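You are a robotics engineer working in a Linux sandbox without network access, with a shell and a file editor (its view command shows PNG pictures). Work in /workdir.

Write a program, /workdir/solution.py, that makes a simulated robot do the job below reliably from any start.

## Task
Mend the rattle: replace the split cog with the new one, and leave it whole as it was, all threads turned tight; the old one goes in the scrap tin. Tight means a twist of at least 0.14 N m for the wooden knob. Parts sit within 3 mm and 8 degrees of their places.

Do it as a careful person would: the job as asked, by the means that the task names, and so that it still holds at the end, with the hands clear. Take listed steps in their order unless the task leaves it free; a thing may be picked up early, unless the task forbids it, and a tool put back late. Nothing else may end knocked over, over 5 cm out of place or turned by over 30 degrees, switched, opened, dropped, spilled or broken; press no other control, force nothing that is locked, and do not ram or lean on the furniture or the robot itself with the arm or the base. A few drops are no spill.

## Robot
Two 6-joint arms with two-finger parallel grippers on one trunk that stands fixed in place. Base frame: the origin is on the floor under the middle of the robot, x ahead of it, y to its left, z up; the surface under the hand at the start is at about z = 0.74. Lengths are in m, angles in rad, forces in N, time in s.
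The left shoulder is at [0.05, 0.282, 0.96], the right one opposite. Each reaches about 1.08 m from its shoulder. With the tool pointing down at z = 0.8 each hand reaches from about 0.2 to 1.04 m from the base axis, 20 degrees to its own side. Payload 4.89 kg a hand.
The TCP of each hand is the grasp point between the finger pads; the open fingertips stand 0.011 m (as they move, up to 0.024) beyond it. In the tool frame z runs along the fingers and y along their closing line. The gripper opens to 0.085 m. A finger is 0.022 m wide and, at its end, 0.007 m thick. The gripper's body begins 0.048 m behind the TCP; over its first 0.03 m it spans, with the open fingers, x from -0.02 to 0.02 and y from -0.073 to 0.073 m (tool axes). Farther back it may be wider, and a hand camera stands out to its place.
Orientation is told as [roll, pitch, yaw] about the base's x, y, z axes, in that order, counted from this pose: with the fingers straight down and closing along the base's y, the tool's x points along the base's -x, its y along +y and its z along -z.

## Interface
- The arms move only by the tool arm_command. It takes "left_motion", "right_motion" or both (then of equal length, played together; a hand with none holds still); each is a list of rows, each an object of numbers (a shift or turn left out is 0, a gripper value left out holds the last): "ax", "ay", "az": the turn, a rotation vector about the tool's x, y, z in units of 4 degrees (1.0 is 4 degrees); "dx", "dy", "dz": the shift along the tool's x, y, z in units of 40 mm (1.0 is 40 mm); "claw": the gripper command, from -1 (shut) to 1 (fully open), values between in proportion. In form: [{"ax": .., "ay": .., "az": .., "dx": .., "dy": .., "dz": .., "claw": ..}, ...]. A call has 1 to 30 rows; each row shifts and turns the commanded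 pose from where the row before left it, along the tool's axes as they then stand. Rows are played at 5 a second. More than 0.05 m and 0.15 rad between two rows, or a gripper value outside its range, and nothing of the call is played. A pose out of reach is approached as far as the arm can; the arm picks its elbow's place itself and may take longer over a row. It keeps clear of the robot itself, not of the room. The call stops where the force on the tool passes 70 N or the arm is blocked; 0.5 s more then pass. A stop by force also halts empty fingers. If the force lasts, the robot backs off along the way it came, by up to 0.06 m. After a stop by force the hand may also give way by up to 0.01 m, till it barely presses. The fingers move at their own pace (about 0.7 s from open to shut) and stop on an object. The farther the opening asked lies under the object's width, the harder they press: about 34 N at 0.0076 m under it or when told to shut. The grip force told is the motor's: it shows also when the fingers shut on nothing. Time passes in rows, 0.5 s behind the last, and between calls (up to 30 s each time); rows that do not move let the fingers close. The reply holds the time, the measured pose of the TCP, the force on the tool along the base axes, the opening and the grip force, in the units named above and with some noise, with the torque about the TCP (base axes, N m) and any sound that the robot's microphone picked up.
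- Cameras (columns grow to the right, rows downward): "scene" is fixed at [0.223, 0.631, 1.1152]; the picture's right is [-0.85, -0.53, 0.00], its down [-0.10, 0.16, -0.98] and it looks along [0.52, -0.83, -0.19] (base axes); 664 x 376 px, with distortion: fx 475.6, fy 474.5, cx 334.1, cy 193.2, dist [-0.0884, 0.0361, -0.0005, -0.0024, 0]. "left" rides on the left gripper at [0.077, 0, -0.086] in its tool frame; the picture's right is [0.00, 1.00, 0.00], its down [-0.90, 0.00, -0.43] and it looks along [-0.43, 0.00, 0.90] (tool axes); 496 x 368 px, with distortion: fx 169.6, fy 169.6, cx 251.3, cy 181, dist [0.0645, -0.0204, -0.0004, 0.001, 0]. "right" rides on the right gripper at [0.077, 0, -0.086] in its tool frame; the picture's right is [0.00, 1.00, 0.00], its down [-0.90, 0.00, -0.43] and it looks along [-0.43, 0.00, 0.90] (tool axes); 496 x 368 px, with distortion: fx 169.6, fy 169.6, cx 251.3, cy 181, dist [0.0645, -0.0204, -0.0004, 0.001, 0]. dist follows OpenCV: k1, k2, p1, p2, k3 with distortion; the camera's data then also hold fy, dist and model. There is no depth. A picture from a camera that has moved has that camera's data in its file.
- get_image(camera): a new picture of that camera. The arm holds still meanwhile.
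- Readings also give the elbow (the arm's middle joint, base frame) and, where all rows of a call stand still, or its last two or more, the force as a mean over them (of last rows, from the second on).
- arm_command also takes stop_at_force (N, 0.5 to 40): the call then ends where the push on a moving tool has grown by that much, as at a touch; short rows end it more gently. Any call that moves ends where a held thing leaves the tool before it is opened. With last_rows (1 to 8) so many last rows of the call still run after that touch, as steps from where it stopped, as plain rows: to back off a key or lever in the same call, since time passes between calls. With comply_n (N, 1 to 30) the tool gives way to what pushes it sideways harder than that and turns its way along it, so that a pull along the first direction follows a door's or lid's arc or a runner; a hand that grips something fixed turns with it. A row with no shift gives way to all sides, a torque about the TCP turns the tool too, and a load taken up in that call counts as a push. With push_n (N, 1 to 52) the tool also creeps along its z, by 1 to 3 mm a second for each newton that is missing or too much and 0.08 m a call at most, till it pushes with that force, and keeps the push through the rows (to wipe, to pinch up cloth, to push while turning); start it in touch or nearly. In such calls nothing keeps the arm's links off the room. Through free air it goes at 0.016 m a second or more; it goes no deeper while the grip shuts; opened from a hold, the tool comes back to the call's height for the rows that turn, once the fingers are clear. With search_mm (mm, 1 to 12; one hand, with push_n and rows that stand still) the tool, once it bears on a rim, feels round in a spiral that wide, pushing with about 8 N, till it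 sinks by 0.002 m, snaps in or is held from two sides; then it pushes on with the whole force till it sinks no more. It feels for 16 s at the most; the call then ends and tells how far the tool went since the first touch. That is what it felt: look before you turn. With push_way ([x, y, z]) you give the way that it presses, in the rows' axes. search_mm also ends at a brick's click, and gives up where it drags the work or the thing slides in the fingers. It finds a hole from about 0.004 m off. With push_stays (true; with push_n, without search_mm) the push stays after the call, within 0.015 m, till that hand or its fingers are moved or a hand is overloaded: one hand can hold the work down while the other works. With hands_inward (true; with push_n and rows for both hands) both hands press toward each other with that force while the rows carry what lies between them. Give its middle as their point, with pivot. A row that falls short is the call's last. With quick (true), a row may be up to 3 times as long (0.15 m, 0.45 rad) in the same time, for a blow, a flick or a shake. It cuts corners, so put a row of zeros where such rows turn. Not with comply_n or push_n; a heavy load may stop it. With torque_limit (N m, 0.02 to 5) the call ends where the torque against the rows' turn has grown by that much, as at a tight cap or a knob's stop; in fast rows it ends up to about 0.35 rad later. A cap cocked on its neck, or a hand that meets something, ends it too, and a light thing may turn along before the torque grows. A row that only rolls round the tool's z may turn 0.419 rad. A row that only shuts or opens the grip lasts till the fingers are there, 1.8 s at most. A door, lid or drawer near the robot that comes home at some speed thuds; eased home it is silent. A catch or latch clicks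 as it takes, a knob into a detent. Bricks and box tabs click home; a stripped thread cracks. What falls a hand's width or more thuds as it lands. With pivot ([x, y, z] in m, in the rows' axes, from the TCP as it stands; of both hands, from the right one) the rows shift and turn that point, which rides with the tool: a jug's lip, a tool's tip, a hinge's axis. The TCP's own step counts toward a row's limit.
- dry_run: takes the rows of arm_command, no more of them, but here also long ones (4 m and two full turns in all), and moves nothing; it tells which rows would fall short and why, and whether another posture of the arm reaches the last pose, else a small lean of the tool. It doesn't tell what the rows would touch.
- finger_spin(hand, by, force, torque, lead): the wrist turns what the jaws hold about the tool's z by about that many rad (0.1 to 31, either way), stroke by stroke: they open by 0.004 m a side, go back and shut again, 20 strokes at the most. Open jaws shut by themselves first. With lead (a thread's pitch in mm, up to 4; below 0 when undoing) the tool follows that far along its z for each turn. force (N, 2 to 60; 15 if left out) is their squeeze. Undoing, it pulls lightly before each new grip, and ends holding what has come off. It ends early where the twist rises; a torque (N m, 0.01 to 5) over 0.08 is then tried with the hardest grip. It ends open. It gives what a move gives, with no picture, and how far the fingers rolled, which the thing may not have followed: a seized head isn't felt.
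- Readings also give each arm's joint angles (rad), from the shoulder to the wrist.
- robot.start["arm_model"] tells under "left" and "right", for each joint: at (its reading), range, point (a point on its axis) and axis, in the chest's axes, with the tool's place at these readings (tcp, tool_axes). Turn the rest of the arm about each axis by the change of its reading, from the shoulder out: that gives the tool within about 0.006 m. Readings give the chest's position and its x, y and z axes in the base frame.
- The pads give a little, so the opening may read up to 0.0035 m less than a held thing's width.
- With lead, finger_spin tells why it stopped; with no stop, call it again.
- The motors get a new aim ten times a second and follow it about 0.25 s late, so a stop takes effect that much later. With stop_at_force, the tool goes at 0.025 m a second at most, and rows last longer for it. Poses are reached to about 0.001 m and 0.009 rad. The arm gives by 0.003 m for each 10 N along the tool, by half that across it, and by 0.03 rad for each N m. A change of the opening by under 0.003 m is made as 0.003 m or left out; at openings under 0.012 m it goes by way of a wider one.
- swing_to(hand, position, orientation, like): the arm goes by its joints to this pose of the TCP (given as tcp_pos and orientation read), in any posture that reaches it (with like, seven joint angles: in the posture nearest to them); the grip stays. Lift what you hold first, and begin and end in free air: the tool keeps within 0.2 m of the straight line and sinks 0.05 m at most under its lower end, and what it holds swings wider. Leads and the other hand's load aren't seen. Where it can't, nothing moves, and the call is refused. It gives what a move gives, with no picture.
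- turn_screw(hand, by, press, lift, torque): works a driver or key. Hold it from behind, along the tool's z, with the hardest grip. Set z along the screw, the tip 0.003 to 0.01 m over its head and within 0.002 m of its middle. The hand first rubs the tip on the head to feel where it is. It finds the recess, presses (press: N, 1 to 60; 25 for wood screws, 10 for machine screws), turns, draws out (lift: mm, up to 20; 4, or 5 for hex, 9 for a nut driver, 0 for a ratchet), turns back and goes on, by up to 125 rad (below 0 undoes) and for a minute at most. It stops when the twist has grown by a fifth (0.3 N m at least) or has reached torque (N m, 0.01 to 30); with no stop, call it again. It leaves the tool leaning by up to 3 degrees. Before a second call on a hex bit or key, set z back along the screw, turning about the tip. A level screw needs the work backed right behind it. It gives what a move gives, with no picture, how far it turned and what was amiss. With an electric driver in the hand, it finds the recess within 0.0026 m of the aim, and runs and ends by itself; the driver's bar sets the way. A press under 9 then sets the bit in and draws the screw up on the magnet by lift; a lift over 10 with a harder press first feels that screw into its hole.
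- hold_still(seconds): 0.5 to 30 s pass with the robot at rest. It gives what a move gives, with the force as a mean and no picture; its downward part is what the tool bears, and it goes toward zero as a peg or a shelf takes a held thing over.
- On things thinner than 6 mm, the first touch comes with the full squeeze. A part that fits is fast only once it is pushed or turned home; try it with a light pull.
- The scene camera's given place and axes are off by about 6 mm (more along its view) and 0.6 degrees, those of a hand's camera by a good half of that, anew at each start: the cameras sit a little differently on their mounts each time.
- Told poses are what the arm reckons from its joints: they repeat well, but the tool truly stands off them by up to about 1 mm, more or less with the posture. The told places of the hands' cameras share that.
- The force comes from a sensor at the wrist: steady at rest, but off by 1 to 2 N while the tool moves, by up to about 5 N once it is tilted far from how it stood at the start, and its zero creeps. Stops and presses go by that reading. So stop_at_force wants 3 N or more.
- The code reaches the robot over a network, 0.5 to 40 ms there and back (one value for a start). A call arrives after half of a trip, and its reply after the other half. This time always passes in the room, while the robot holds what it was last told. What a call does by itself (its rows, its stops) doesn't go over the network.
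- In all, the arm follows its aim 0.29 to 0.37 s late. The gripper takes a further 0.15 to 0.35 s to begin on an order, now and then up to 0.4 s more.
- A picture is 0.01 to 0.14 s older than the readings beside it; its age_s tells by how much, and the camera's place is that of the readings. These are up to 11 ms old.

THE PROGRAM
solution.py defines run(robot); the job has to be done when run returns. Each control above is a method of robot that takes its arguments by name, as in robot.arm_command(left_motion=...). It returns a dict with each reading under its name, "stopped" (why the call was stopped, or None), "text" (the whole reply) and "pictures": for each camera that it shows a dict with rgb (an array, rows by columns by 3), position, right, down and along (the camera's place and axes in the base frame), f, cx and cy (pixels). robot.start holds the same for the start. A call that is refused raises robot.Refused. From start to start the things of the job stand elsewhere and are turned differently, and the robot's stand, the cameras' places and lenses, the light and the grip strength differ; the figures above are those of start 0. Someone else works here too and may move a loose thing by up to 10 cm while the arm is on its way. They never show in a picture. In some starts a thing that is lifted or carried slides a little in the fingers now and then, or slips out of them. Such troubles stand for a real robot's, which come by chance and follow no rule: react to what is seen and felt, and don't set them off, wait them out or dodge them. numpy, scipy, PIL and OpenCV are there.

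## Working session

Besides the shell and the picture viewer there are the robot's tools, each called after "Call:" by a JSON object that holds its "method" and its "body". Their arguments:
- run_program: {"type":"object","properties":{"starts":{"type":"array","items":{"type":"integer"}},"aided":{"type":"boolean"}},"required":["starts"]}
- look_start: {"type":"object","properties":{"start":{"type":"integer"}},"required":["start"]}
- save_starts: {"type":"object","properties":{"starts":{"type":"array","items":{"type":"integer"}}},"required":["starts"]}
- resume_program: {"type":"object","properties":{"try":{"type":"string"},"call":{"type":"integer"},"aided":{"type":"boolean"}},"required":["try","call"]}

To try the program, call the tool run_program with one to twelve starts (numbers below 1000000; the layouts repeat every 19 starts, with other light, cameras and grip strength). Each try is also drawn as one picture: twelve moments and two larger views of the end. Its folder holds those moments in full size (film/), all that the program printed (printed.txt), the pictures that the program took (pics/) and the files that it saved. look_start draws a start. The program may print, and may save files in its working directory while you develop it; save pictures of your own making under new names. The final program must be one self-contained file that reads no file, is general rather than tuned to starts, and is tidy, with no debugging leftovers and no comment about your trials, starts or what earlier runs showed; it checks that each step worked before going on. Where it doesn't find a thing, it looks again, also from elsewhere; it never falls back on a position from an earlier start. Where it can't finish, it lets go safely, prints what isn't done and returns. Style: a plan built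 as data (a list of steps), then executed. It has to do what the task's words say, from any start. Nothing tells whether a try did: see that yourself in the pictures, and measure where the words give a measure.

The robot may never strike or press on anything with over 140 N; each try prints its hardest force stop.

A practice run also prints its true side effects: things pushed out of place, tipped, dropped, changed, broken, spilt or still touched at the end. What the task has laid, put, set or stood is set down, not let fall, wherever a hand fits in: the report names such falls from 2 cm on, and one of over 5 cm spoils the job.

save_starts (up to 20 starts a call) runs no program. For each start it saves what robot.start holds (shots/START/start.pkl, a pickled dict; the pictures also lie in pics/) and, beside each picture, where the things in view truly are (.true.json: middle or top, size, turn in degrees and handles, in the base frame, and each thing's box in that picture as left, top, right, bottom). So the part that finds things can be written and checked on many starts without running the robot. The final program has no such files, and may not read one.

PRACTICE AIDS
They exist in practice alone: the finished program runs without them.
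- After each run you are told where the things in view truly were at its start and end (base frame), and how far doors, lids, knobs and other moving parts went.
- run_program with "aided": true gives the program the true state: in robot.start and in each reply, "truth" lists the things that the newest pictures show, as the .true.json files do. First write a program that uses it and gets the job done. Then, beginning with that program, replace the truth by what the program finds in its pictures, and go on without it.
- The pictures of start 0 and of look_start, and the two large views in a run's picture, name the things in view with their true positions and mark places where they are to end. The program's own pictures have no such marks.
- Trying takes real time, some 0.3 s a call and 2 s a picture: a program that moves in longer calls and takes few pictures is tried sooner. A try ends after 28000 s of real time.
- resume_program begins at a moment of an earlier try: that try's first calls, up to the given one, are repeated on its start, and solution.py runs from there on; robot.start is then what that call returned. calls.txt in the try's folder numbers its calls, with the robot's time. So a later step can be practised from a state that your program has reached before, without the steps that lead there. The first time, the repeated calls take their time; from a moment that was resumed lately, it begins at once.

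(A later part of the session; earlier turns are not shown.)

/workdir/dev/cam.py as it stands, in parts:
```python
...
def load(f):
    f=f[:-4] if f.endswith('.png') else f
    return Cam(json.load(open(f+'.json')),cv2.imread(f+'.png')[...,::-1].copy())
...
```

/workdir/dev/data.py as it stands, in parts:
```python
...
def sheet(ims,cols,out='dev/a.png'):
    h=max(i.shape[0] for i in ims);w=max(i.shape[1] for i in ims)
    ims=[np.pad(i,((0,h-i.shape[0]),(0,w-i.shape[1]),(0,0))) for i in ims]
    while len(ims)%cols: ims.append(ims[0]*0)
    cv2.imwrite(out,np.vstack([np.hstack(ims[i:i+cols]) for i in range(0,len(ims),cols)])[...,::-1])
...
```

```bash
cd /workdir; ls; ls src dev runs; wc -l src/* dev/*.py
```

```text
dev
pics
runs
shots
solution.py
src
start0
dev:
a.png
b.png
c.png
cam.py
collect.py
data.py
env.py
lib0.py
lib1.py
mont.py
t_cal.py
tmp_blocks.py
up.py

runs:
002_start1
003_start1
004_start1
005_start1
006_start1
007_start1
008_start1
009_start1
010_start10
010_start13
010_start2
011_start0
011_start12
011_start15
011_start18
011_start5
011_start9

src:
00_head.py
10_geometry.py
30_view.py
35_fit.py
    6 src/00_head.py
   83 src/10_geometry.py
   90 src/30_view.py
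  152 src/35_fit.py
   24 dev/cam.py
  120 dev/collect.py
   13 dev/data.py
   34 dev/env.py
   51 dev/lib0.py
   24 dev/lib1.py
   13 dev/mont.py
   24 dev/t_cal.py
   10 dev/tmp_blocks.py
    6 dev/up.py
  650 total
```

```bash
cd /workdir; cat src/00_head.py src/10_geometry.py src/30_view.py src/35_fit.py
```

```text
"""Mend the rattle: take it apart, swap the split cog for the new one, and build it up again."""

import cv2
import numpy as np
from scipy.spatial.transform import Rotation

# ---------------------------------------------------------------- geometry

QUARTER = np.pi / 2
UP = np.array([0.0, 0.0, 1.0])
TOOL_DOWN = np.diag([-1.0, 1.0, -1.0])


class Trouble(Exception):
    """A step did not work as it should."""


class Slipped(Trouble):
    """The held part is no longer in the fingers."""


def turn(vector):
    return cv2.Rodrigues(np.asarray(vector, float))[0]


def turn_vector(matrix):
    return Rotation.from_matrix(matrix).as_rotvec()


def about_z(angle):
    return turn([0.0, 0.0, angle])


def wrap(angle, period=2 * np.pi):
    return (angle + period / 2) % period - period / 2


def flat_distance(a, b):
    return float(np.hypot(a[0] - b[0], a[1] - b[1]))


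class Pose:
    """A place and an orientation; `a @ b` chains them and `pose(points)` maps points."""

    def __init__(self, p=(0, 0, 0), R=None):
        self.p = np.array(p, float)
        self.R = np.eye(3) if R is None else np.array(R, float)

    def __matmul__(self, other):
        return Pose(self(other.p), self.R @ other.R)

    def __call__(self, points):
        return np.asarray(points, float) @ self.R.T + self.p

    def inverse(self):
        return Pose(-self.p @ self.R, self.R.T)

    def shifted(self, by):
        return Pose(self.p + by, self.R)

    def raised(self, by):
        return self.shifted(by * UP)

    def at_height(self, z):
        return self.raised(z - self.p[2])

    def nudged(self, change):
        """Shifted by change[:3] and turned by change[3:], both along the outer axes."""
        return Pose(self.p + change[:3], turn(change[3:]) @ self.R)

    @property
    def yaw(self):
        return float(np.arctan2(self.R[1, 0], self.R[0, 0]))


def upright(x, y, z, yaw=0.0):
    return Pose((x, y, z), about_z(yaw))


def tool_at(x, y, z, yaw=0.0):
    return Pose((x, y, z), about_z(yaw) @ TOOL_DOWN)


def tool_yaw(pose):
    """The tool's turn about the vertical, apart from any lean."""
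    R = pose.R @ TOOL_DOWN
    return float(np.arctan2(R[1, 0] - R[0, 1], R[0, 0] + R[1, 1]))


# ---------------------------------------------------------------- pictures

class Camera:
    """What is known of one hand's camera: its mount on the tool and the table's colour in it."""

    def __init__(self, tool, picture):
        told = Pose(picture["position"], np.array([picture[k] for k in ("right", "down", "along")]).T)
        self.mount = tool.inverse() @ told
        self.mount.R = turn(turn_vector(self.mount.R))
        rgb = np.asarray(picture["rgb"], np.float32)
        self.wood = table_colour(rgb)


def table_colour(rgb):
    """The commonest colour in the middle of a picture taken over the table."""
    rows, columns = rgb.shape[:2]
    middle = cv2.blur(rgb, (5, 5))[int(0.3 * rows):int(0.6 * rows), int(0.15 * columns):int(0.85 * columns)]
    middle = middle.reshape(-1, 3) + DARK
    tint = np.log(middle[:, :2] / middle[:, 1:])
    centre = np.median(tint, axis=0)
    for _ in range(3):
        apart = np.linalg.norm(tint - centre, axis=1)
        near = apart <= np.percentile(apart, 50)
        centre = np.median(tint[near], axis=0)
    return np.median(middle[near], axis=0)


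DARK = 4.0


class View:
    """One picture of a hand's camera, with the pose of the tool at that moment."""

    def __init__(self, picture, tool, opening, camera):
        self.tool, self.opening, self.camera = tool, opening, camera
        self.focal = np.array([picture["f"], picture.get("fy", picture["f"])])
        self.centre = np.array([picture["cx"], picture["cy"]])
        self.dist = np.array(picture.get("dist", np.zeros(5)), float)
        rgb = (np.asarray(picture["rgb"], np.float32) + DARK) / camera.wood.astype(np.float32)
        self.rgb = cv2.GaussianBlur(rgb, (0, 0), 0.6)
        self.clear = self.past_gripper()

    @property
    def eye(self):
        return self.tool @ self.camera.mount

    def project(self, points, eye=None):
        q = (eye or self.eye).inverse()(points)
        depth = np.maximum(q[..., 2], 1e-4)
        x, y = q[..., 0] / depth, q[..., 1] / depth
        k1, k2, p1, p2, k3 = self.dist
        r2 = np.minimum(x * x + y * y, 3.0)
        gain = 1 + r2 * (k1 + r2 * (k2 + r2 * k3))
        return np.stack([x * gain + 2 * p1 * x * y + p2 * (r2 + 2 * x * x),
                         y * gain + 2 * p2 * x * y + p1 * (r2 + 2 * y * y)], -1) * self.focal + self.centre

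    def past_gripper(self):
        """A mask of the pixels that the hand's own gripper leaves free."""
        mask = np.ones(self.rgb.shape[:2], np.float32)
        for block in gripper_blocks(self.opening):
            corners = self.project(block, self.camera.mount)
            cv2.fillConvexPoly(mask, cv2.convexHull(np.clip(corners, -2000, 2000).round().astype(np.int32)), 0.0)
        mask[:2], mask[-2:], mask[:, :2], mask[:, -2:] = 0, 0, 0, 0
        return mask

    def colours(self, pixels):
        return sample(self.rgb, pixels)

    def shows(self, pixels):
        return sample(self.clear, pixels) > 0.99

    def sees(self, points):
        return self.shows(self.project(points))


def sample(image, pixels):
    """Interpolates an image at an array of (column, row) pairs."""
    flat = np.clip(pixels, -100, 3000).reshape(-1, 2).astype(np.float32)
    count = len(flat)
    flat = np.concatenate([flat, np.zeros((256 - count % 256, 2), np.float32)]).reshape(-1, 256, 2)
    values = cv2.remap(image, flat, None, cv2.INTER_LINEAR, borderMode=cv2.BORDER_REPLICATE)
    return values.reshape((-1,) + image.shape[2:])[:count].reshape(pixels.shape[:-1] + image.shape[2:])


def tints(rgb):
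    """Redness, yellowness and lightness; all are 0 for the table's wood."""
    log = np.log(np.maximum(rgb, 1e-3))
    return log[..., 0] - log[..., 1], log[..., 1] - log[..., 2], log.mean(-1)


# ---------------------------------------------------------------- fitting outlines to pictures

def between(value, zero, one):
    return np.clip((value - zero) / (one - zero), 0.0, 1.0)


def likeness(material, rgb):
    """From 0 to 1: how much these colours look like the material."""
    red, yellow, light = tints(rgb)
    if material == "paint":
        return between(red, 0.27, 0.42)
    if material == "brass":
        return between(yellow, 0.26, 0.4) * between(red, 0.25, 0.17)
    if material == "boxwood":
        return between(yellow, 0.05, 0.12) * between(yellow, 0.45, 0.35) * between(red - 0.25 * yellow, 0.13, 0.08)
    if material == "walnut":
        return between(red - 0.3 * yellow, 0.05, 0.11) * between(red, 0.42, 0.34) * between(light, 0.0, -0.25)
    if material == "grey":
        return between(red + yellow, -0.12, -0.2) * between(red, -0.02, -0.06)
    if material == "paper":
        return between(red + yellow, -0.09, -0.16) * between(light, -0.25, 0.05)
    return between(np.hypot(red, 0.7 * yellow), 0.08, 0.05)


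class Edges:
    """Points on a thing's edges, in its own frame, each with a step along its edge.

    Seen from above, the material lies to the left of each step. `contrast` weighs the logarithms
    of red, green and blue so that the material comes out higher than what lies beyond the edge.
    """

    def __init__(self, points, steps, contrast, weight=1.0):
        self.points, self.steps = np.array(points, float), np.array(steps, float)
        self.contrast = np.broadcast_to(np.array(contrast, float), self.points.shape).copy()
        self.weight = np.broadcast_to(np.array(weight, float), len(self.points)).copy()

    def __add__(self, other):
        return Edges(*(np.concatenate([getattr(self, k), getattr(other, k)])
                       for k in ("points", "steps", "contrast", "weight")))

    def where(self, keep):
        return Edges(self.points[keep], self.steps[keep], self.contrast[keep], self.weight[keep])

    def in_picture(self, view, pose, eye=None):
        """Pixels of the points, and unit normals that point away from the material."""
        pixels = view.project(pose(self.points), eye)
        along = view.project(pose(self.points + 1e-4 * self.steps), eye) - pixels
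        along /= np.linalg.norm(along, axis=-1, keepdims=True) + 1e-12
        return pixels, np.stack([-along[:, 1], along[:, 0]], -1)


def along_path(corners, z, spacing, contrast, weight=1.0, closed=True):
    corners = np.array(corners, float)
    points, steps = [], []
    for a, b in zip(corners if closed else corners[:-1], np.roll(corners, -1, 0)):
        length = np.linalg.norm(b - a)
        count = max(1, int(length / spacing))
        for share in (np.arange(count) + 1) / (count + 1):
            points.append([*(a + share * (b - a)), z])
            steps.append([*((b - a) / length), 0.0])
    return Edges(points, steps, contrast, weight)


def around_circle(x, y, z, radius, count, contrast, weight=1.0, hole=False):
    angle = 2 * np.pi * (np.arange(count) + 0.5) / count
    out = np.stack([np.cos(angle), np.sin(angle), 0 * angle], -1)
    return Edges([x, y, z] + radius * out, np.cross(UP, out) * (-1 if hole else 1), contrast, weight)


def rectangle(x0, x1, y0, y1):
    return [(x0, y0), (x1, y0), (x1, y1), (x0, y1)]


EDGE_CONTRAST = 0.06


def measure_edges(view, edges, pixels, normals, reach):
    """For each point: how many pixels along its normal the edge lies, and how clear it is (0 to 1)."""
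    offsets = np.arange(-reach - 1.0, reach + 1.01, 0.5)
    spots = pixels[:, None] + offsets[None, :, None] * normals[:, None]
    rgb = view.colours(spots)
    fall = rgb[:, :-2] - rgb[:, 2:]
    relative = ((fall / rgb[:, 1:-1]) * edges.contrast[:, None]).sum(-1)
    size = np.linalg.norm(fall, axis=-1)
    peak = np.zeros(size.shape, bool)
    peak[:, 1:-1] = (size[:, 1:-1] >= size[:, :-2]) & (size[:, 1:-1] > size[:, 2:])
    clarity = np.tanh(np.maximum(relative, 0) / (2 * EDGE_CONTRAST)) * peak
    best = np.argmax(clarity * np.exp(-0.5 * (offsets[1:-1] / reach) ** 2), 1).clip(1, size.shape[1] - 2)
    row = np.arange(len(best))
    before, at, after = (size[row, best + k] for k in (-1, 0, 1))
    fine = np.clip(0.5 * (before - after) / np.minimum(before - 2 * at + after, -1e-9), -0.5, 0.5)
    shown = view.shows(pixels - 1.5 * normals) & view.shows(pixels + 1.5 * normals)
    return offsets[1:-1][best] + 0.5 * fine, clarity[row, best] * shown, shown


def fit_edges(scene, spread, reaches=(3.0, 2.0, 1.5, 1.5), start=None):
    """Finds the parameters at which a model's edges lie on those in the pictures.

    `scene(parameters)` lists (view, edges, pose of the thing, pose of the camera). The parameters
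    are held toward 0 by their `spread`. Also returns the share of visible points that found an edge.
    """
    spread = np.array(spread, float)
    value = np.zeros(len(spread)) if start is None else np.array(start, float)
    support = 0.0
    for reach in reaches:
        items = scene(value)
        probes = [scene(value + 1e-5 * axis) for axis in np.eye(len(value))]
        slopes, offsets, weights, clear, visible = [], [], [], [], []
        for i, (view, edges, pose, eye) in enumerate(items):
            pixels, normals = edges.in_picture(view, pose, eye)
            offset, clarity, shown = measure_edges(view, edges, pixels, normals, reach)
            moved = [view.project(probe[i][2](edges.points), probe[i][3]) - pixels for probe in probes]
            slopes.append(np.stack([(m * normals).sum(-1) / 1e-5 for m in moved], -1))
            offsets.append(offset)
            weights.append(clarity * edges.weight)
            clear.append(clarity)
            visible.append(shown)
        slopes, offsets, weights, clear, visible = map(np.concatenate, (slopes, offsets, weights, clear, visible))
        change = np.zeros(len(value))
        for scale in np.array([1.0, 0.5, 0.3, 0.25]) * reach:
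            trust = weights / (1 + ((offsets - slopes @ change) / scale) ** 2) ** 2
            change = np.linalg.solve(slopes.T @ (slopes * trust[:, None]) + np.diag(spread ** -2.0),
                                     slopes.T @ (offsets * trust) - value / spread ** 2)
        value = value + change
        found = (np.abs(offsets - slopes @ change) < 0.8) & (clear > 0.25)
        support = found.sum() / max(visible.sum(), 0.35 * len(visible))
    return value, float(support)


def best_of(view, edges, pose, shifts, turns=(0.0,)):
    """Of all the shifts (base axes) and turns about its own z, the pose with the clearest edges."""
    log = cv2.GaussianBlur(np.log(view.rgb), (0, 0), 0.6)
    slope_u, slope_v = (cv2.Sobel(log, cv2.CV_32F, *order, ksize=3, scale=0.125) for order in ((1, 0), (0, 1)))
    best = (-np.inf, pose)
    for angle in turns:
        turned = Pose(pose.p, pose.R @ about_z(angle))
        normals = edges.in_picture(view, turned)[1]
        pixels = view.project(turned(edges.points)[None] + shifts[:, None])
        fall = -(sample(slope_u, pixels) * normals[:, :1] + sample(slope_v, pixels) * normals[:, 1:])
        clarity = np.tanh((fall * edges.contrast).sum(-1) / (2 * EDGE_CONTRAST)) * view.shows(pixels)
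        scores = clarity @ edges.weight / edges.weight.sum()
        if scores.max() > best[0]:
            best = (float(scores.max()), turned.shifted(shifts[scores.argmax()]))
    return best[1], best[0]


def lattice(reach, step, rise=0.0):
    side = np.arange(-round(reach / step), round(reach / step) + 1) * step
    heights = np.arange(-round(rise / step), round(rise / step) + 1) * step
    return np.stack(np.meshgrid(side, side, heights), -1).reshape(-1, 3)
```

```bash
cd /workdir; cat dev/tmp_blocks.py dev/env.py dev/data.py dev/t_cal.py
```

```text
def box(x0,x1,y0,y1,z0,z1): return np.array([(x,y,z) for x in (x0,x1) for y in (y0,y1) for z in (z0,z1)])
def finger_length(w): return float(np.interp(w,[0.0,0.025,0.035,0.045,0.055,0.065,0.075,0.085],[.0238,.0239,.023,.0216,.0199,.0173,.0144,.0107]))
def gripper_blocks(w):
    tip=finger_length(w); h=w/2; B=[]
    for s in(-1,1):
        B.append(box(-.011,.011,s*h,s*(h+.008),tip-.038,tip))
        B.append(np.vstack([box(-.009,.009,s*(h+.007),s*(h+.012),tip-.012,tip-.012),box(-.014,.014,s*(h+.007),s*(h+.021),tip-.035,tip-.05)]))
        B.append(np.vstack([box(-.02,.02,s*(h+.001),s*(h+.032),tip-.042,tip-.05),box(-.02,.02,s*.006,s*(.064+.11*w),-.08,-.085)]))
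    B.append(np.vstack([box(-.02,.02,-.018,.018,-.048,-.05),box(-.026,.026,-.03,.03,-.06,-.062),box(-.036,.036,-.04,.04,-.08,-.085)]))
    return B
import sys,glob,os
sys.path.insert(0,'/workdir/dev')
from data import *
def build(files): return ''.join(open(f).read() for f in files)
exec(build(sorted(glob.glob('/workdir/src/[0-4]*.py'))+glob.glob('/workdir/dev/tmp_*.py')),globals())
NOM=Pose([0.077,0,-0.086],np.array([[0,1,0],[-np.cos(.4456),0,-np.sin(.4456)],[-np.sin(.4456),0,np.cos(.4456)]]).T)
def toolof(e):
    if 'tool' in e: return Pose(*e['tool'])
    c=e['pic']; R=np.array([c[k] for k in('right','down','along')]).T
    return Pose(c['position'],turn(turn_vector(R)))@NOM.inverse()
W={'survey':.085,'calib':.085,'calib tilt':.085,'touch':.021,'before spin':.05,'open old':.085,'open bare':.085,'open new':.085,'end':.085,'over tin':.0496,'scrapped':.062}
HW={'wooden knob':.032,'brass collar':.028,'top cheek':.048,'cog':.0496,'split cog':.0496}
OW={'wooden knob':.049,'brass collar':.042,'top cheek':.064,'cog':.066}
def openof(e):
    if 'opening' in e: return e['opening']
    t=e['tag']
    if t in W: return W[t]
    for p in('grasped ','hover ','low ','seated '):
        if t.startswith(p): return HW[t[len(p):]]
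    for p in('pregrasp ','high ','on rattle '):
        if t.startswith(p): return OW[t[len(p):]]
    return .03
def views(L):
    cams={}
    for e in L:
        if e['side'] not in cams: cams[e['side']]=Camera(toolof(e),e['pic'])
        e['view']=View(e['pic'],toolof(e),openof(e),cams[e['side']])
    return cams
def tpose(e,n):
    t=e['all'][n]; return upright(t['centre'][0],t['centre'][1],t['foot_top_z'][0]/2+t['foot_top_z'][1]/2,np.radians(t['yaw']))
def dots(im,uv,c0,r,s,col=(0,255,0)):
    for p in uv:
        q=((p-c0+r)*s).round().astype(int)
        if 0<=q[0]<im.shape[1] and 0<=q[1]<im.shape[0]: im[q[1],q[0]]=col
import pickle,glob,numpy as np,cv2
np.set_printoptions(precision=4,suppress=True,linewidth=200)
def logs(pat='runs/01[01]_*'):
    return {f.split('/')[1]:pickle.load(open(f,'rb')) for f in sorted(glob.glob(pat+'/log.pkl'))}
def sheet(ims,cols,out='dev/a.png'):
    h=max(i.shape[0] for i in ims);w=max(i.shape[1] for i in ims)
    ims=[np.pad(i,((0,h-i.shape[0]),(0,w-i.shape[1]),(0,0))) for i in ims]
    while len(ims)%cols: ims.append(ims[0]*0)
    cv2.imwrite(out,np.vstack([np.hstack(ims[i:i+cols]) for i in range(0,len(ims),cols)])[...,::-1])
def crop(rgb,uv,r,s,txt=''):
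    M=np.array([[s,0,(r-uv[0])*s],[0,s,(r-uv[1])*s]],float)
    im=cv2.warpAffine(rgb,M,(int(2*r*s),int(2*r*s)),flags=cv2.INTER_CUBIC)
    cv2.putText(im,txt,(2,10),0,0.35,(255,255,0),1); return im
import sys;sys.path.insert(0,'dev')
from env import *
D=logs()
RED=(1.0,-.8,0); LIGHT=(.4,.3,.3)
def cheek_edges(x0=-.03,x1=.142,h=.024,dx=.125,dy=.016,dr=.0036):
    return along_path(rectangle(x0,x1,-h,h),.011,.003,RED)+around_circle(dx,dy,.011,dr,12,(1,0,0),hole=True)+around_circle(dx,-dy,.011,dr,12,(1,0,0),hole=True)
def calib(L,tags=('calib',),zs=.0003,verbose=False):
    es=[e for e in L if e['tag'] in tags]; cam=es[0]['view'].camera; m0=cam.mount
    t=tpose(es[0],'rattle handle'); P0=upright(t.p[0],t.p[1],.877,-QUARTER); E=cheek_edges()
    def scene(v):
        pose=P0.nudged([*v[:3],0,0,v[3]]); m=m0.nudged(v[4:])
        return [(e['view'],E,pose,e['view'].tool@m) for e in es]
    v,s=fit_edges(scene,[.005,.005,zs,.05]+[.004]*3+[.008]*3,(8,6,4,3,2,1.5,1.5))
    if verbose:
        ims=[]
        for vw,E_,pose,eye in scene(v):
            px,n=E.in_picture(vw,pose,eye); o,c,sh=measure_edges(vw,E,px,n,2)
            print(np.round([np.median(o[a:b][c[a:b]>.25]) if (c[a:b]>.25).any() else 9 for a,b in[(0,57),(57,73),(73,130),(130,146),(146,158),(158,170)]],2))
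    return v,s,m0.nudged(v[4:]),P0.nudged([*v[:3],0,0,v[3]])
if __name__=='__main__':
  for k,L in D.items():
    views(L)
    for tags,zs in[(('calib',),.0003),(('calib','calib tilt'),.005)]:
        v,s,m,P=calib(L,tags,zs,verbose=k=='011_start5' and zs>.001); print(k,np.round(v*1000,1),round(s,2))
```

```bash
cd /workdir; cat dev/lib0.py dev/lib1.py dev/collect.py
```

```text
import numpy as np, cv2, pickle, time
from scipy.spatial.transform import Rotation as Rot
R0=np.diag([-1.,1.,-1.])
def ori(r): return Rot.from_euler('xyz',r).as_matrix()@R0
def down(yaw,pitch=0,roll=0): return ori([roll,pitch,yaw])
class Arm:
    def __init__(s,robot,side):
        s.r=robot; s.side=side; s.upd(robot.start)
    def upd(s,rep):
        s.rep=rep
        if s.side+'_tcp_pos' in rep:
            s.p=np.array(rep[s.side+'_tcp_pos']); s.R=ori(rep[s.side+'_orientation'])
            s.F=np.array(rep[s.side+'_contact_force']); s.M=np.array(rep[s.side+'_moment']); s.open=rep[s.side+'_opening']; s.gf=rep[s.side+'_gripper_force']
        return rep
    def show(s,tag):
        rep=s.rep
        print(f"{tag}: t={rep.get('t')} p={s.p} o={rep[s.side+'_orientation']} F={s.F} M={s.M} open={s.open} gf={s.gf} stop={rep['stopped']}")
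        ex=[l for l in rep['text'].split('\n') if not l.startswith(('left_','right_','chest','t:','left joints','right joints'))]
        if ex: print('    ',ex)
    def rows(s,p,R,step=0.04,astep=0.14,claw=None):
        p=np.array(p,float); rv=Rot.from_matrix(s.R.T@R).as_rotvec()
        n=max(1,int(np.ceil(np.linalg.norm(p-s.p)/step)),int(np.ceil(np.linalg.norm(rv)/astep)))
        out=[];Rc=s.R
        for i in range(n):
            d=Rc.T@(p-s.p)/n/0.04; a=np.degrees(rv/n)/4
            row=dict(dx=d[0],dy=d[1],dz=d[2],ax=a[0],ay=a[1],az=a[2])
            if claw is not None: row['claw']=claw
            out.append({k:float(v) for k,v in row.items()}); Rc=Rc@Rot.from_rotvec(rv/n).as_matrix()
        return out
    def cmd(s,rows,**k):
        return s.upd(s.r.arm_command(**{s.side+'_motion':rows},**k))
    def move(s,p,R=None,step=0.04,claw=None,tag='move',**k):
        if R is None: R=s.R
        rows=s.rows(p,R,step,claw=claw)
        for i in range(0,len(rows),30):
            rep=s.cmd(rows[i:i+30],**k)
            if rep['stopped']: break
        s.show(tag+' '+str(np.round(p,4)))
        return rep
    def grip(s,w):
        c=float(np.clip(w/0.085*2-1,-1,1))
        s.cmd([{'claw':c}]); s.show('grip %.3f'%w)
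    def pic(s,cam=None):
        rep=s.r.get_image(camera=cam or s.side)
        return rep['pictures'][cam or s.side]
def truth(rep):
    return {t['name']:t for t in rep.get('truth',[]) if 'centre' in t}
def tp(rep,*names):
    T=truth(rep)
    for n in names:
        if n in T: print('   TRUTH',n,T[n]['centre'],T[n]['yaw'],T[n]['tilt'],T[n]['foot_top_z'])
class Arm2(Arm):
    """tracks the commanded pose"""
    def __init__(s,robot,side):
        super().__init__(robot,side); s.sync()
    def sync(s): s.cp=s.p.copy(); s.cR=s.R.copy()
    def move(s,p,R=None,step=0.04,claw=None,tag='move',quiet=False,**k):
        if R is None: R=s.cR
        mp,mR=s.p,s.R; s.p,s.R=s.cp,s.cR
        rows=s.rows(p,R,step,claw=claw); p0=s.cp.copy(); p=np.array(p,float)
        for i in range(0,len(rows),30):
            rep=s.cmd(rows[i:i+30],**k)
            if rep['stopped']: break
        s.cp=p.copy(); s.cR=R
        if rep['stopped']:
            u=(p-p0)/np.linalg.norm(p-p0); s.cp=p0+u*((s.p-p0)@u)
        if not quiet: s.brief(tag+' '+str(np.round(p,4)))
        return rep
    def brief(s,tag):
        e=np.round((s.p-s.cp)*1000,1); a=np.round(Rot.from_matrix(s.R@s.cR.T).as_rotvec()*1000).astype(int)
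        ex=[l[:110] for l in s.rep['text'].split('\n') if not l.startswith(('left_','right_','chest','t:','left joints','right joints','stopped in row'))]
        print(f"{tag} z={s.p[2]:.4f} e={e} a={a} F={s.F} M={s.M} w={s.open}",'STOP' if s.rep['stopped'] else '',ex or '')
    def grip(s,w):
        c=float(np.clip(w/0.085*2-1,-1,1))
        s.cmd([{'claw':c}]); s.brief('grip %.3f'%w)
H=np.pi/2
def rz(a): return np.array([[np.cos(a),-np.sin(a)],[np.sin(a),np.cos(a)]])
def grip_pts(w):
    P=[]
    for sy in(-1,1):
        for x in(-.011,0,.011):
            P+=[(x,sy*(w/2+.009),.02),(x,sy*(w/2+.015),-.005),(x*1.5,sy*(w/2+.025),-.03)]
        for x in(-.02,0,.02):
            P+=[(x,sy*(.063+.12*w),-.05),(x,sy*.045,-.05)]
    for a in np.arange(16)*np.pi/8: P+=[(.043*np.cos(a),.043*np.sin(a),-.08),(.065*np.cos(a),.065*np.sin(a),-.19)]
    P+=[(x,y,-.07) for x in(.06,.095) for y in(-.02,0,.02)]
    return np.array(P)
def clearance(p,R,w,obs):
    P=grip_pts(w)@R.T+p; best=1
    for c,yaw,h,top in obs:
        d=np.maximum(np.abs((P[:,:2]-c)@rz(yaw))-h,0); best=min(best,np.sqrt((d**2).sum(1)+np.maximum(P[:,2]-top,0)**2).min())
    return best
def run(robot):
    R=Arm2(robot,'right'); L=Arm2(robot,'left'); LOG=[]; TR={}
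    def note(rep): TR.update(truth(rep))
    note(robot.start)
    def look(tag,arm=L):
        rep=robot.get_image(camera=arm.side); note(rep)
        LOG.append(dict(tag=tag,side=arm.side,pic=rep['pictures'][arm.side],read={k:v for k,v in rep.items() if k.startswith(arm.side+'_')},truth=truth(rep),all=dict(TR)))
    def at(xy,z): return [xy[0],xy[1],z]
    def mv(p,Rr=None,**k):
        rep=L.move(p,Rr,quiet=True,**k)
        if (rep['stopped'] and 'stop_at_force' not in k) or 'heard' in rep['text'] or 'reach' in rep['text'] or (rep['stopped'] and 'changed by as much' not in rep['stopped']):
            L.brief('!!'); print(rep['stopped']); look('trouble')
            if 'reach' in rep['text'] or rep['stopped']: raise RuntimeError('trouble')
    def go(xy,z,yaw,w=None):
        mv(at(L.cp,0.97)); 
        y0=Rot.from_matrix(L.cR@R0).as_euler('xyz')[2]
        if abs(y0-yaw)>2.9: mv(L.cp,down((y0+yaw)/2))
        mv(at(xy,0.97),down(yaw),claw=None if w is None else w/0.0425-1); mv(at(xy,z))
    def grip(w): L.cmd([{'claw':w/0.0425-1}])
    def rel(n):
        t=TR[n]; print('   ',n,'in hand',np.round(L.R.T@(np.array(t['centre'])-L.p)*1000,1),'yaw',round(t['yaw']-np.degrees(L.rep['left_orientation'][2])),'tilt',t['tilt'],'w',L.open)
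    def put(n,xy,yaw,w):
        go(xy,0.78,yaw); look('low '+n); rel(n); mv(at(xy,0.745),step=0.002,stop_at_force=3); grip(w); mv(at(xy,0.81)); look('pregrasp '+n)
    def pos(n): return np.array(TR[n]['centre'][:2])
    def obstacles(skip=None):
        o=[(M,0,(.026,.088),.89),(S,0,(.016,.016),.93),(S,0,(.037,.037),.785),(M,0,(.037,.09),.755)]
        for n in('cog','scrap tin','wooden knob','brass collar','top cheek'):
            t=TR.get(n)
            if t and n!=skip and t['centre'][2]<.8: o.append((pos(n),np.radians(t['yaw']),np.array(t['size'][:2])/2,t['foot_top_z'][1]))
        t=TR.get('leaflet')
        if t:
            a=np.radians(t['yaw'])
            for i in range(8): o.append((pos('leaflet')+rz(a)@[0,-.0965+.024*(i+.5)],a,(.21,.012),.74+.265*(i+1)/8))
        return o
    def fetch(n,w,z,yaws):
        def best(): 
            ys=[y for y in yaws() if abs(y)<2.3]
            return max(ys,key=lambda y:min(clearance(np.array(at(pos(n),z)),down(y),w,obstacles(n)),.03)-.002*abs(y))
        y=best(); q=pos(n)+rz(y)@[.05,0]
        if np.hypot(*(q-[.06,.42]))>.86: q=pos(n)
        go(q,0.97,y,w); look('high '+n)
        for i in range(3):
            p0=pos(n); y=best(); print('   clearance',n,round(clearance(np.array(at(pos(n),z)),down(y),w,obstacles(n)),3))
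            go(pos(n),z+.05,y,w); look('pregrasp '+n)
            if np.linalg.norm(pos(n)-p0)<.004: break
            print('MOVED',n,p0,pos(n))
        mv(at(pos(n),z),step=.005,stop_at_force=4); grip(0); look('grasped '+n); rel(n)
    def seat(n,xy,zh,ze,yaw,w):
        go(xy,zh,yaw); look('hover '+n); rel(n)
        xy=xy+L.p[:2]-pos(n); mv(at(xy,zh)); mv(at(xy,ze),step=.003,stop_at_force=4); look('seated '+n); print('   seated',n,TR[n]['centre'],TR[n]['yaw'],TR[n]['tilt'],L.p[2])
        if w: grip(w)
    try:
        R.move([0.62,-0.25,1.10],down(0),quiet=True) if L.p[1]>.1 else 0; look('survey',R)
        R.move([0.35,-0.50,1.10],down(0),quiet=True)
        mv([.60,.32,1.12],down(0)); look('survey'); mv([.66,.0,1.12],down(0)); look('survey'); mv([.75,.2,1.12],down(0)); look('survey')
        S=pos('rattle handle'); M=pos('rattle frame'); 
        mv(at(M+[.05,0],1.06)); look('calib')
        mv(at(M+[.03,0],.955)); look('calib')
        mv(at(M+[0,-.04],.955),down(-H)); look('calib')
        mv(at(M+[0,0],.955),down(0))
        mv(at(M+[0,.04],.955),down(H)); look('calib')
        mv(at(M+[0.0,.0],.955),down(0,0.3)); look('calib tilt')
        mv(at(M+[0.0,.0],.955),down(0,-0.3)); look('calib tilt')
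        mv(at(M,.955),down(0),claw=-.5); mv(at(M,.92)); mv(at(M,.90),step=.002,stop_at_force=3); print('touch',L.p,L.open); look('touch')
        go(S,0.923,0,0.05); look('before spin')
        for i in range(5):
            L.upd(robot.finger_spin(hand='left',by=-31.0,force=30,lead=-1.25)); L.sync()
            if L.rep['stopped']: break
        print(L.rep['stopped']); look('grasped wooden knob'); rel('wooden knob')
        mv(at(S,0.95),step=0.005); go(S,.96,0); look('hover wooden knob'); rel('wooden knob')
        spots=[]
        for dy in np.arange(.10,.5,.02):
            q=S+[-.06,dy]
            if np.linalg.norm(q-pos('cog'))>.10 and all(q[1]-s[1]>.095 for s in spots): spots.append(q)
        K,C,T=spots[:3]
        put('wooden knob',K,0,0.05)
        go(S,0.95,-H,0.04); look('on rattle brass collar'); mv(at(S,.92)); mv(at(S,0.90),step=0.002,stop_at_force=3); mv(L.cp+[0,0,0.002]); grip(0); look('grasped brass collar'); mv(at(S,0.95),step=0.005); look('hover brass collar'); rel('brass collar')
        put('brass collar',C,0,0.04)
        go(M,0.95,-H,0.062); look('on rattle top cheek'); mv(at(M,.899)); grip(0); look('grasped top cheek'); mv(at(M,0.95),step=0.005); look('hover top cheek'); rel('top cheek')
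        put('top cheek',T,0,0.062)
        go(M+[0,-.02],.95,-H,.085); look('open old'); go(S,0.876,-H,0.064); grip(0); look('grasped split cog'); mv(at(S,0.95),step=0.005); look('hover split cog'); rel('split cog')
        tin=pos('scrap tin')
        if np.hypot(*(tin-[.06,.42]))>.88: tin=K+[-.085,0]
        go(tin,0.97,-H) if np.hypot(*(tin-[.06,.42]))<.86 else go(S+(tin-S)*.8,.97,-H); look('over tin'); mv(at(tin,.86)); look('over tin'); mv(at(tin,.79)); mv(at(tin,.75),step=0.002,stop_at_force=3); grip(0.062); mv(at(tin,.85)); look('scrapped'); mv(at(S+(tin-S)*.8,.86)) if np.hypot(*(tin-[.06,.42]))>.86 else 0
        go(M+[0,-.02],.95,-H,.085); look('open bare')
        go(M+[0.06,0],.95,0,.085); look('open bare')
        fetch('cog',.066,.765,lambda:[np.radians((TR['cog']['yaw']+45*k+180)%360-180) for k in range(8)])
        odd=round((TR['cog']['yaw']-np.degrees(L.rep['left_orientation'][2]))/45)%2
        seat('cog',S,.95,.87,-H+odd*H/2,.062)
        go(M+[0,-.02],.95,-H,.085); look('open new')
        go(M+[0.06,0],.95,0,.085); look('open new')
        fetch('top cheek',.066,.762,lambda:[np.radians(TR['top cheek']['yaw'])])
        fy=np.radians(TR['rattle frame']['yaw'])
        seat('top cheek',pos('rattle frame'),.945,.89,fy,.062)
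        fetch('brass collar',.044,.7635,lambda:[0,-H,H]); seat('brass collar',S,.945,.90,-H,.04)
        fetch('wooden knob',.048,.7635,lambda:[0,-H,H]); seat('wooden knob',S,.945,.92,0,None)
        for i in range(5):
            L.upd(robot.finger_spin(hand='left',by=31.0,force=30,lead=1.25,torque=0.2)); L.sync()
            if L.rep['stopped']: break
        print(L.rep['stopped']); go(M+[.03,0],.97,0,.085); look('end')
    except Exception as e:
        print('ERR',repr(e)); 
    pickle.dump(LOG,open('log.pkl','wb'))
```

View /workdir/start0/pics/000_scene.png

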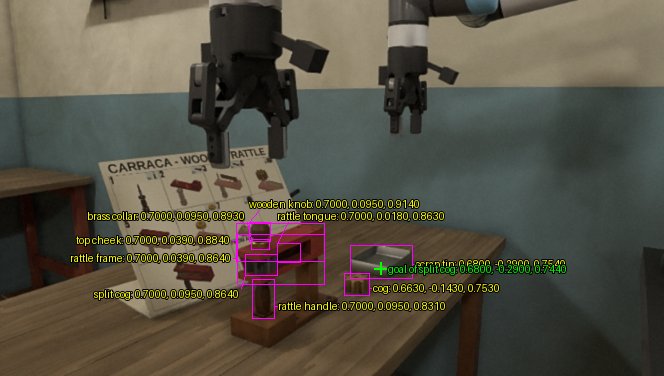

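```bash
cd /workdir; cat > dev/t_sheet.py <<'EOF'
import sys;sys.path.insert(0,'dev')
from data import *
L=pickle.load(open(sys.argv[1],'rb'))
a,b=int(sys.argv[2]),int(sys.argv[3])
ims=[]
for i,e in list(enumerate(L))[a:b]:
    im=e['pic']['rgb'].copy(); cv2.putText(im,f"{i} {e['tag']}",(2,14),0,0.5,(255,255,0),1); ims.append(im)
sheet(ims,4)
print(len(L),[ (i,e['tag']) for i,e in enumerate(L)])
EOF
python dev/t_sheet.py runs/011_start5/log.pkl 0 12
```

```text
57 [(0, 'survey'), (1, 'survey'), (2, 'survey'), (3, 'survey'), (4, 'calib'), (5, 'calib'), (6, 'calib'), (7, 'calib'), (8, 'calib tilt'), (9, 'calib tilt'), (10, 'touch'), (11, 'before spin'), (12, 'grasped wooden knob'), (13, 'hover wooden knob'), (14, 'low wooden knob'), (15, 'pregrasp wooden knob'), (16, 'on rattle brass collar'), (17, 'grasped brass collar'), (18, 'hover brass collar'), (19, 'low brass collar'), (20, 'pregrasp brass collar'), (21, 'on rattle top cheek'), (22, 'grasped top cheek'), (23, 'hover top cheek'), (24, 'low top cheek'), (25, 'pregrasp top cheek'), (26, 'open old'), (27, 'grasped split cog'), (28, 'hover split cog'), (29, 'over tin'), (30, 'over tin'), (31, 'scrapped'), (32, 'open bare'), (33, 'open bare'), (34, 'high cog'), (35, 'pregrasp cog'), (36, 'grasped cog'), (37, 'hover cog'), (38, 'seated cog'), (39, 'open new'), (40, 'open new'), (41, 'high top cheek'), (42, 'pregrasp top cheek'), (43, 'grasped top cheek'), (44, 'hover top cheek'), (45, 'seated top cheek'), (46, 'high brass collar'), (47, 'pregrasp brass collar'), (48, 'grasped brass collar'), (49, 'hover brass collar'), (50, 'seated brass collar'), (51, 'high wooden knob'), (52, 'pregrasp wooden knob'), (53, 'grasped wooden knob'), (54, 'hover wooden knob'), (55, 'seated wooden knob'), (56, 'end')]
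```

View /workdir/dev/a.png

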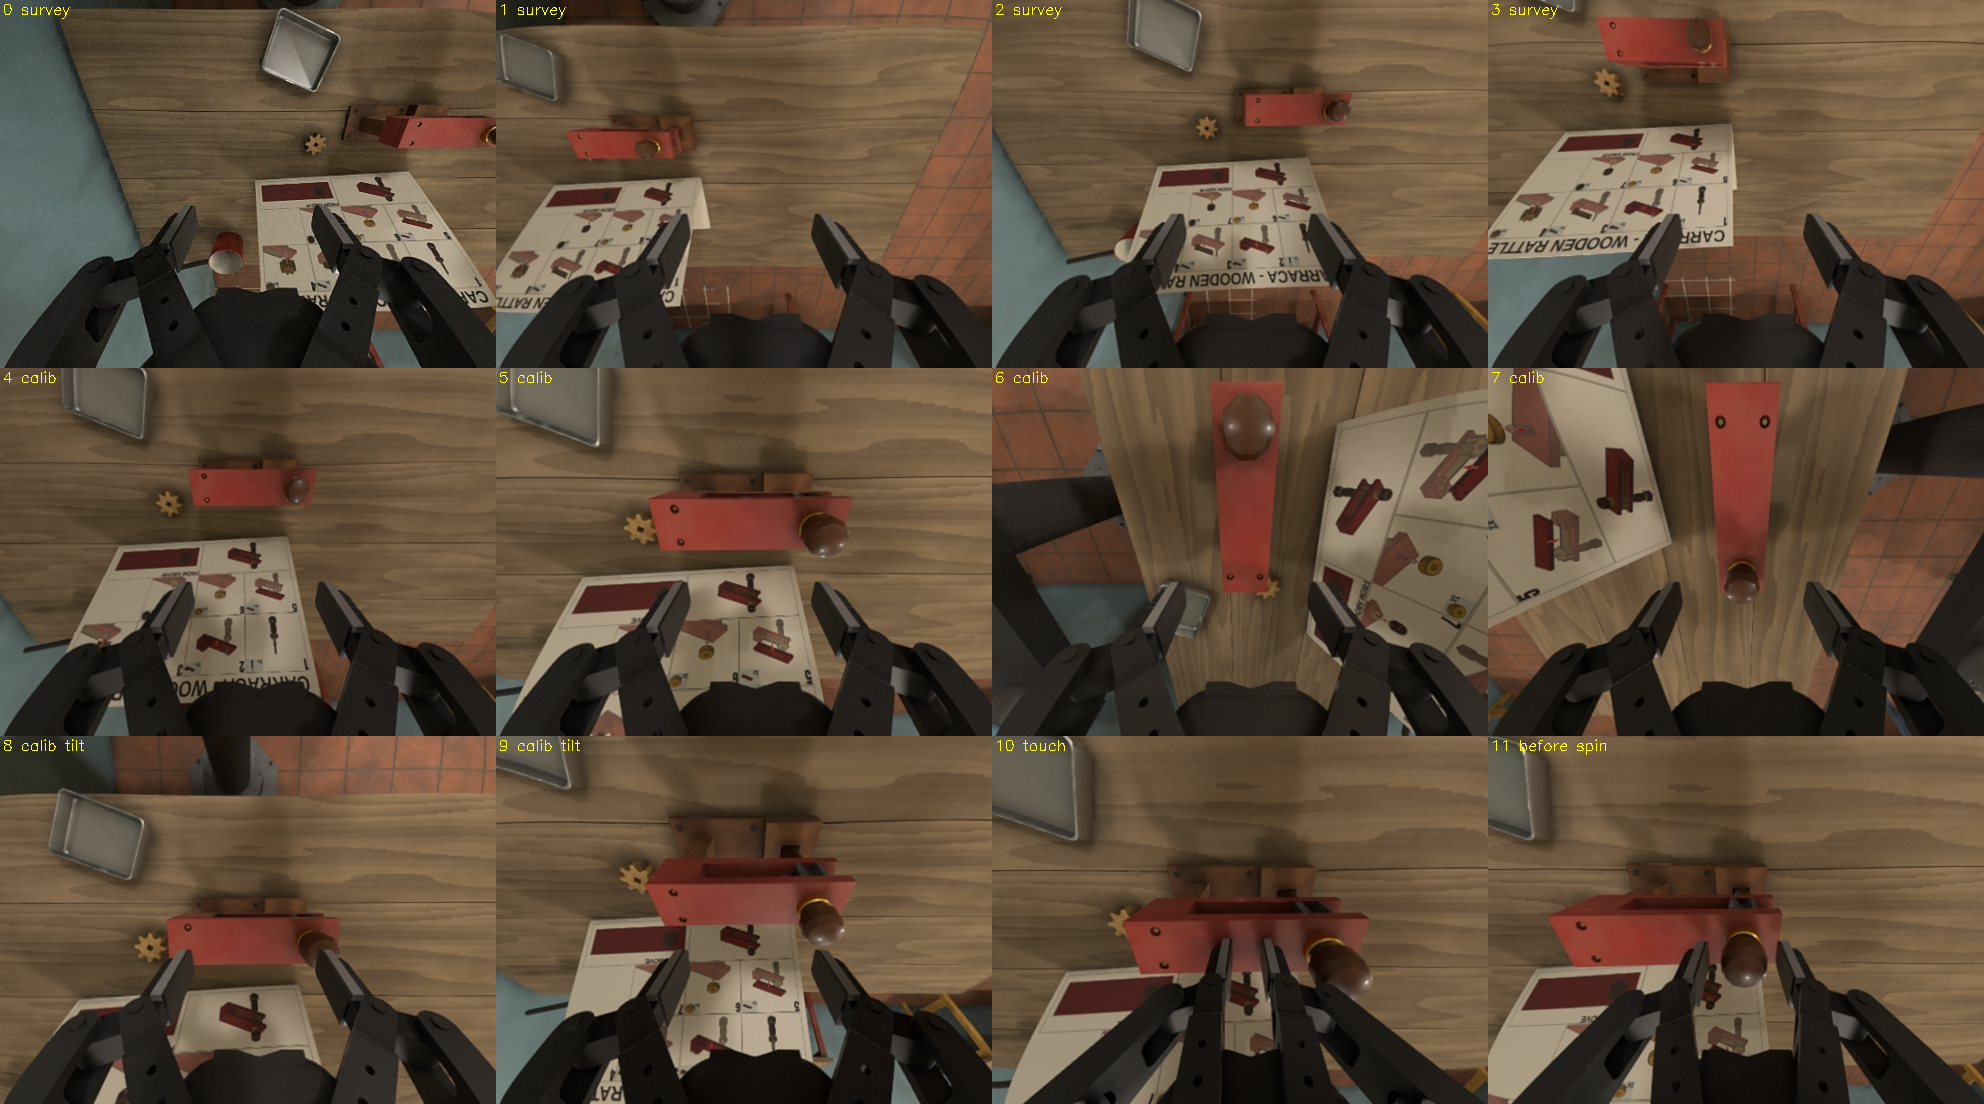

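```bash
cd /workdir; python dev/t_sheet.py runs/011_start5/log.pkl 32 48 >/dev/null
```

```text
(no output)
```

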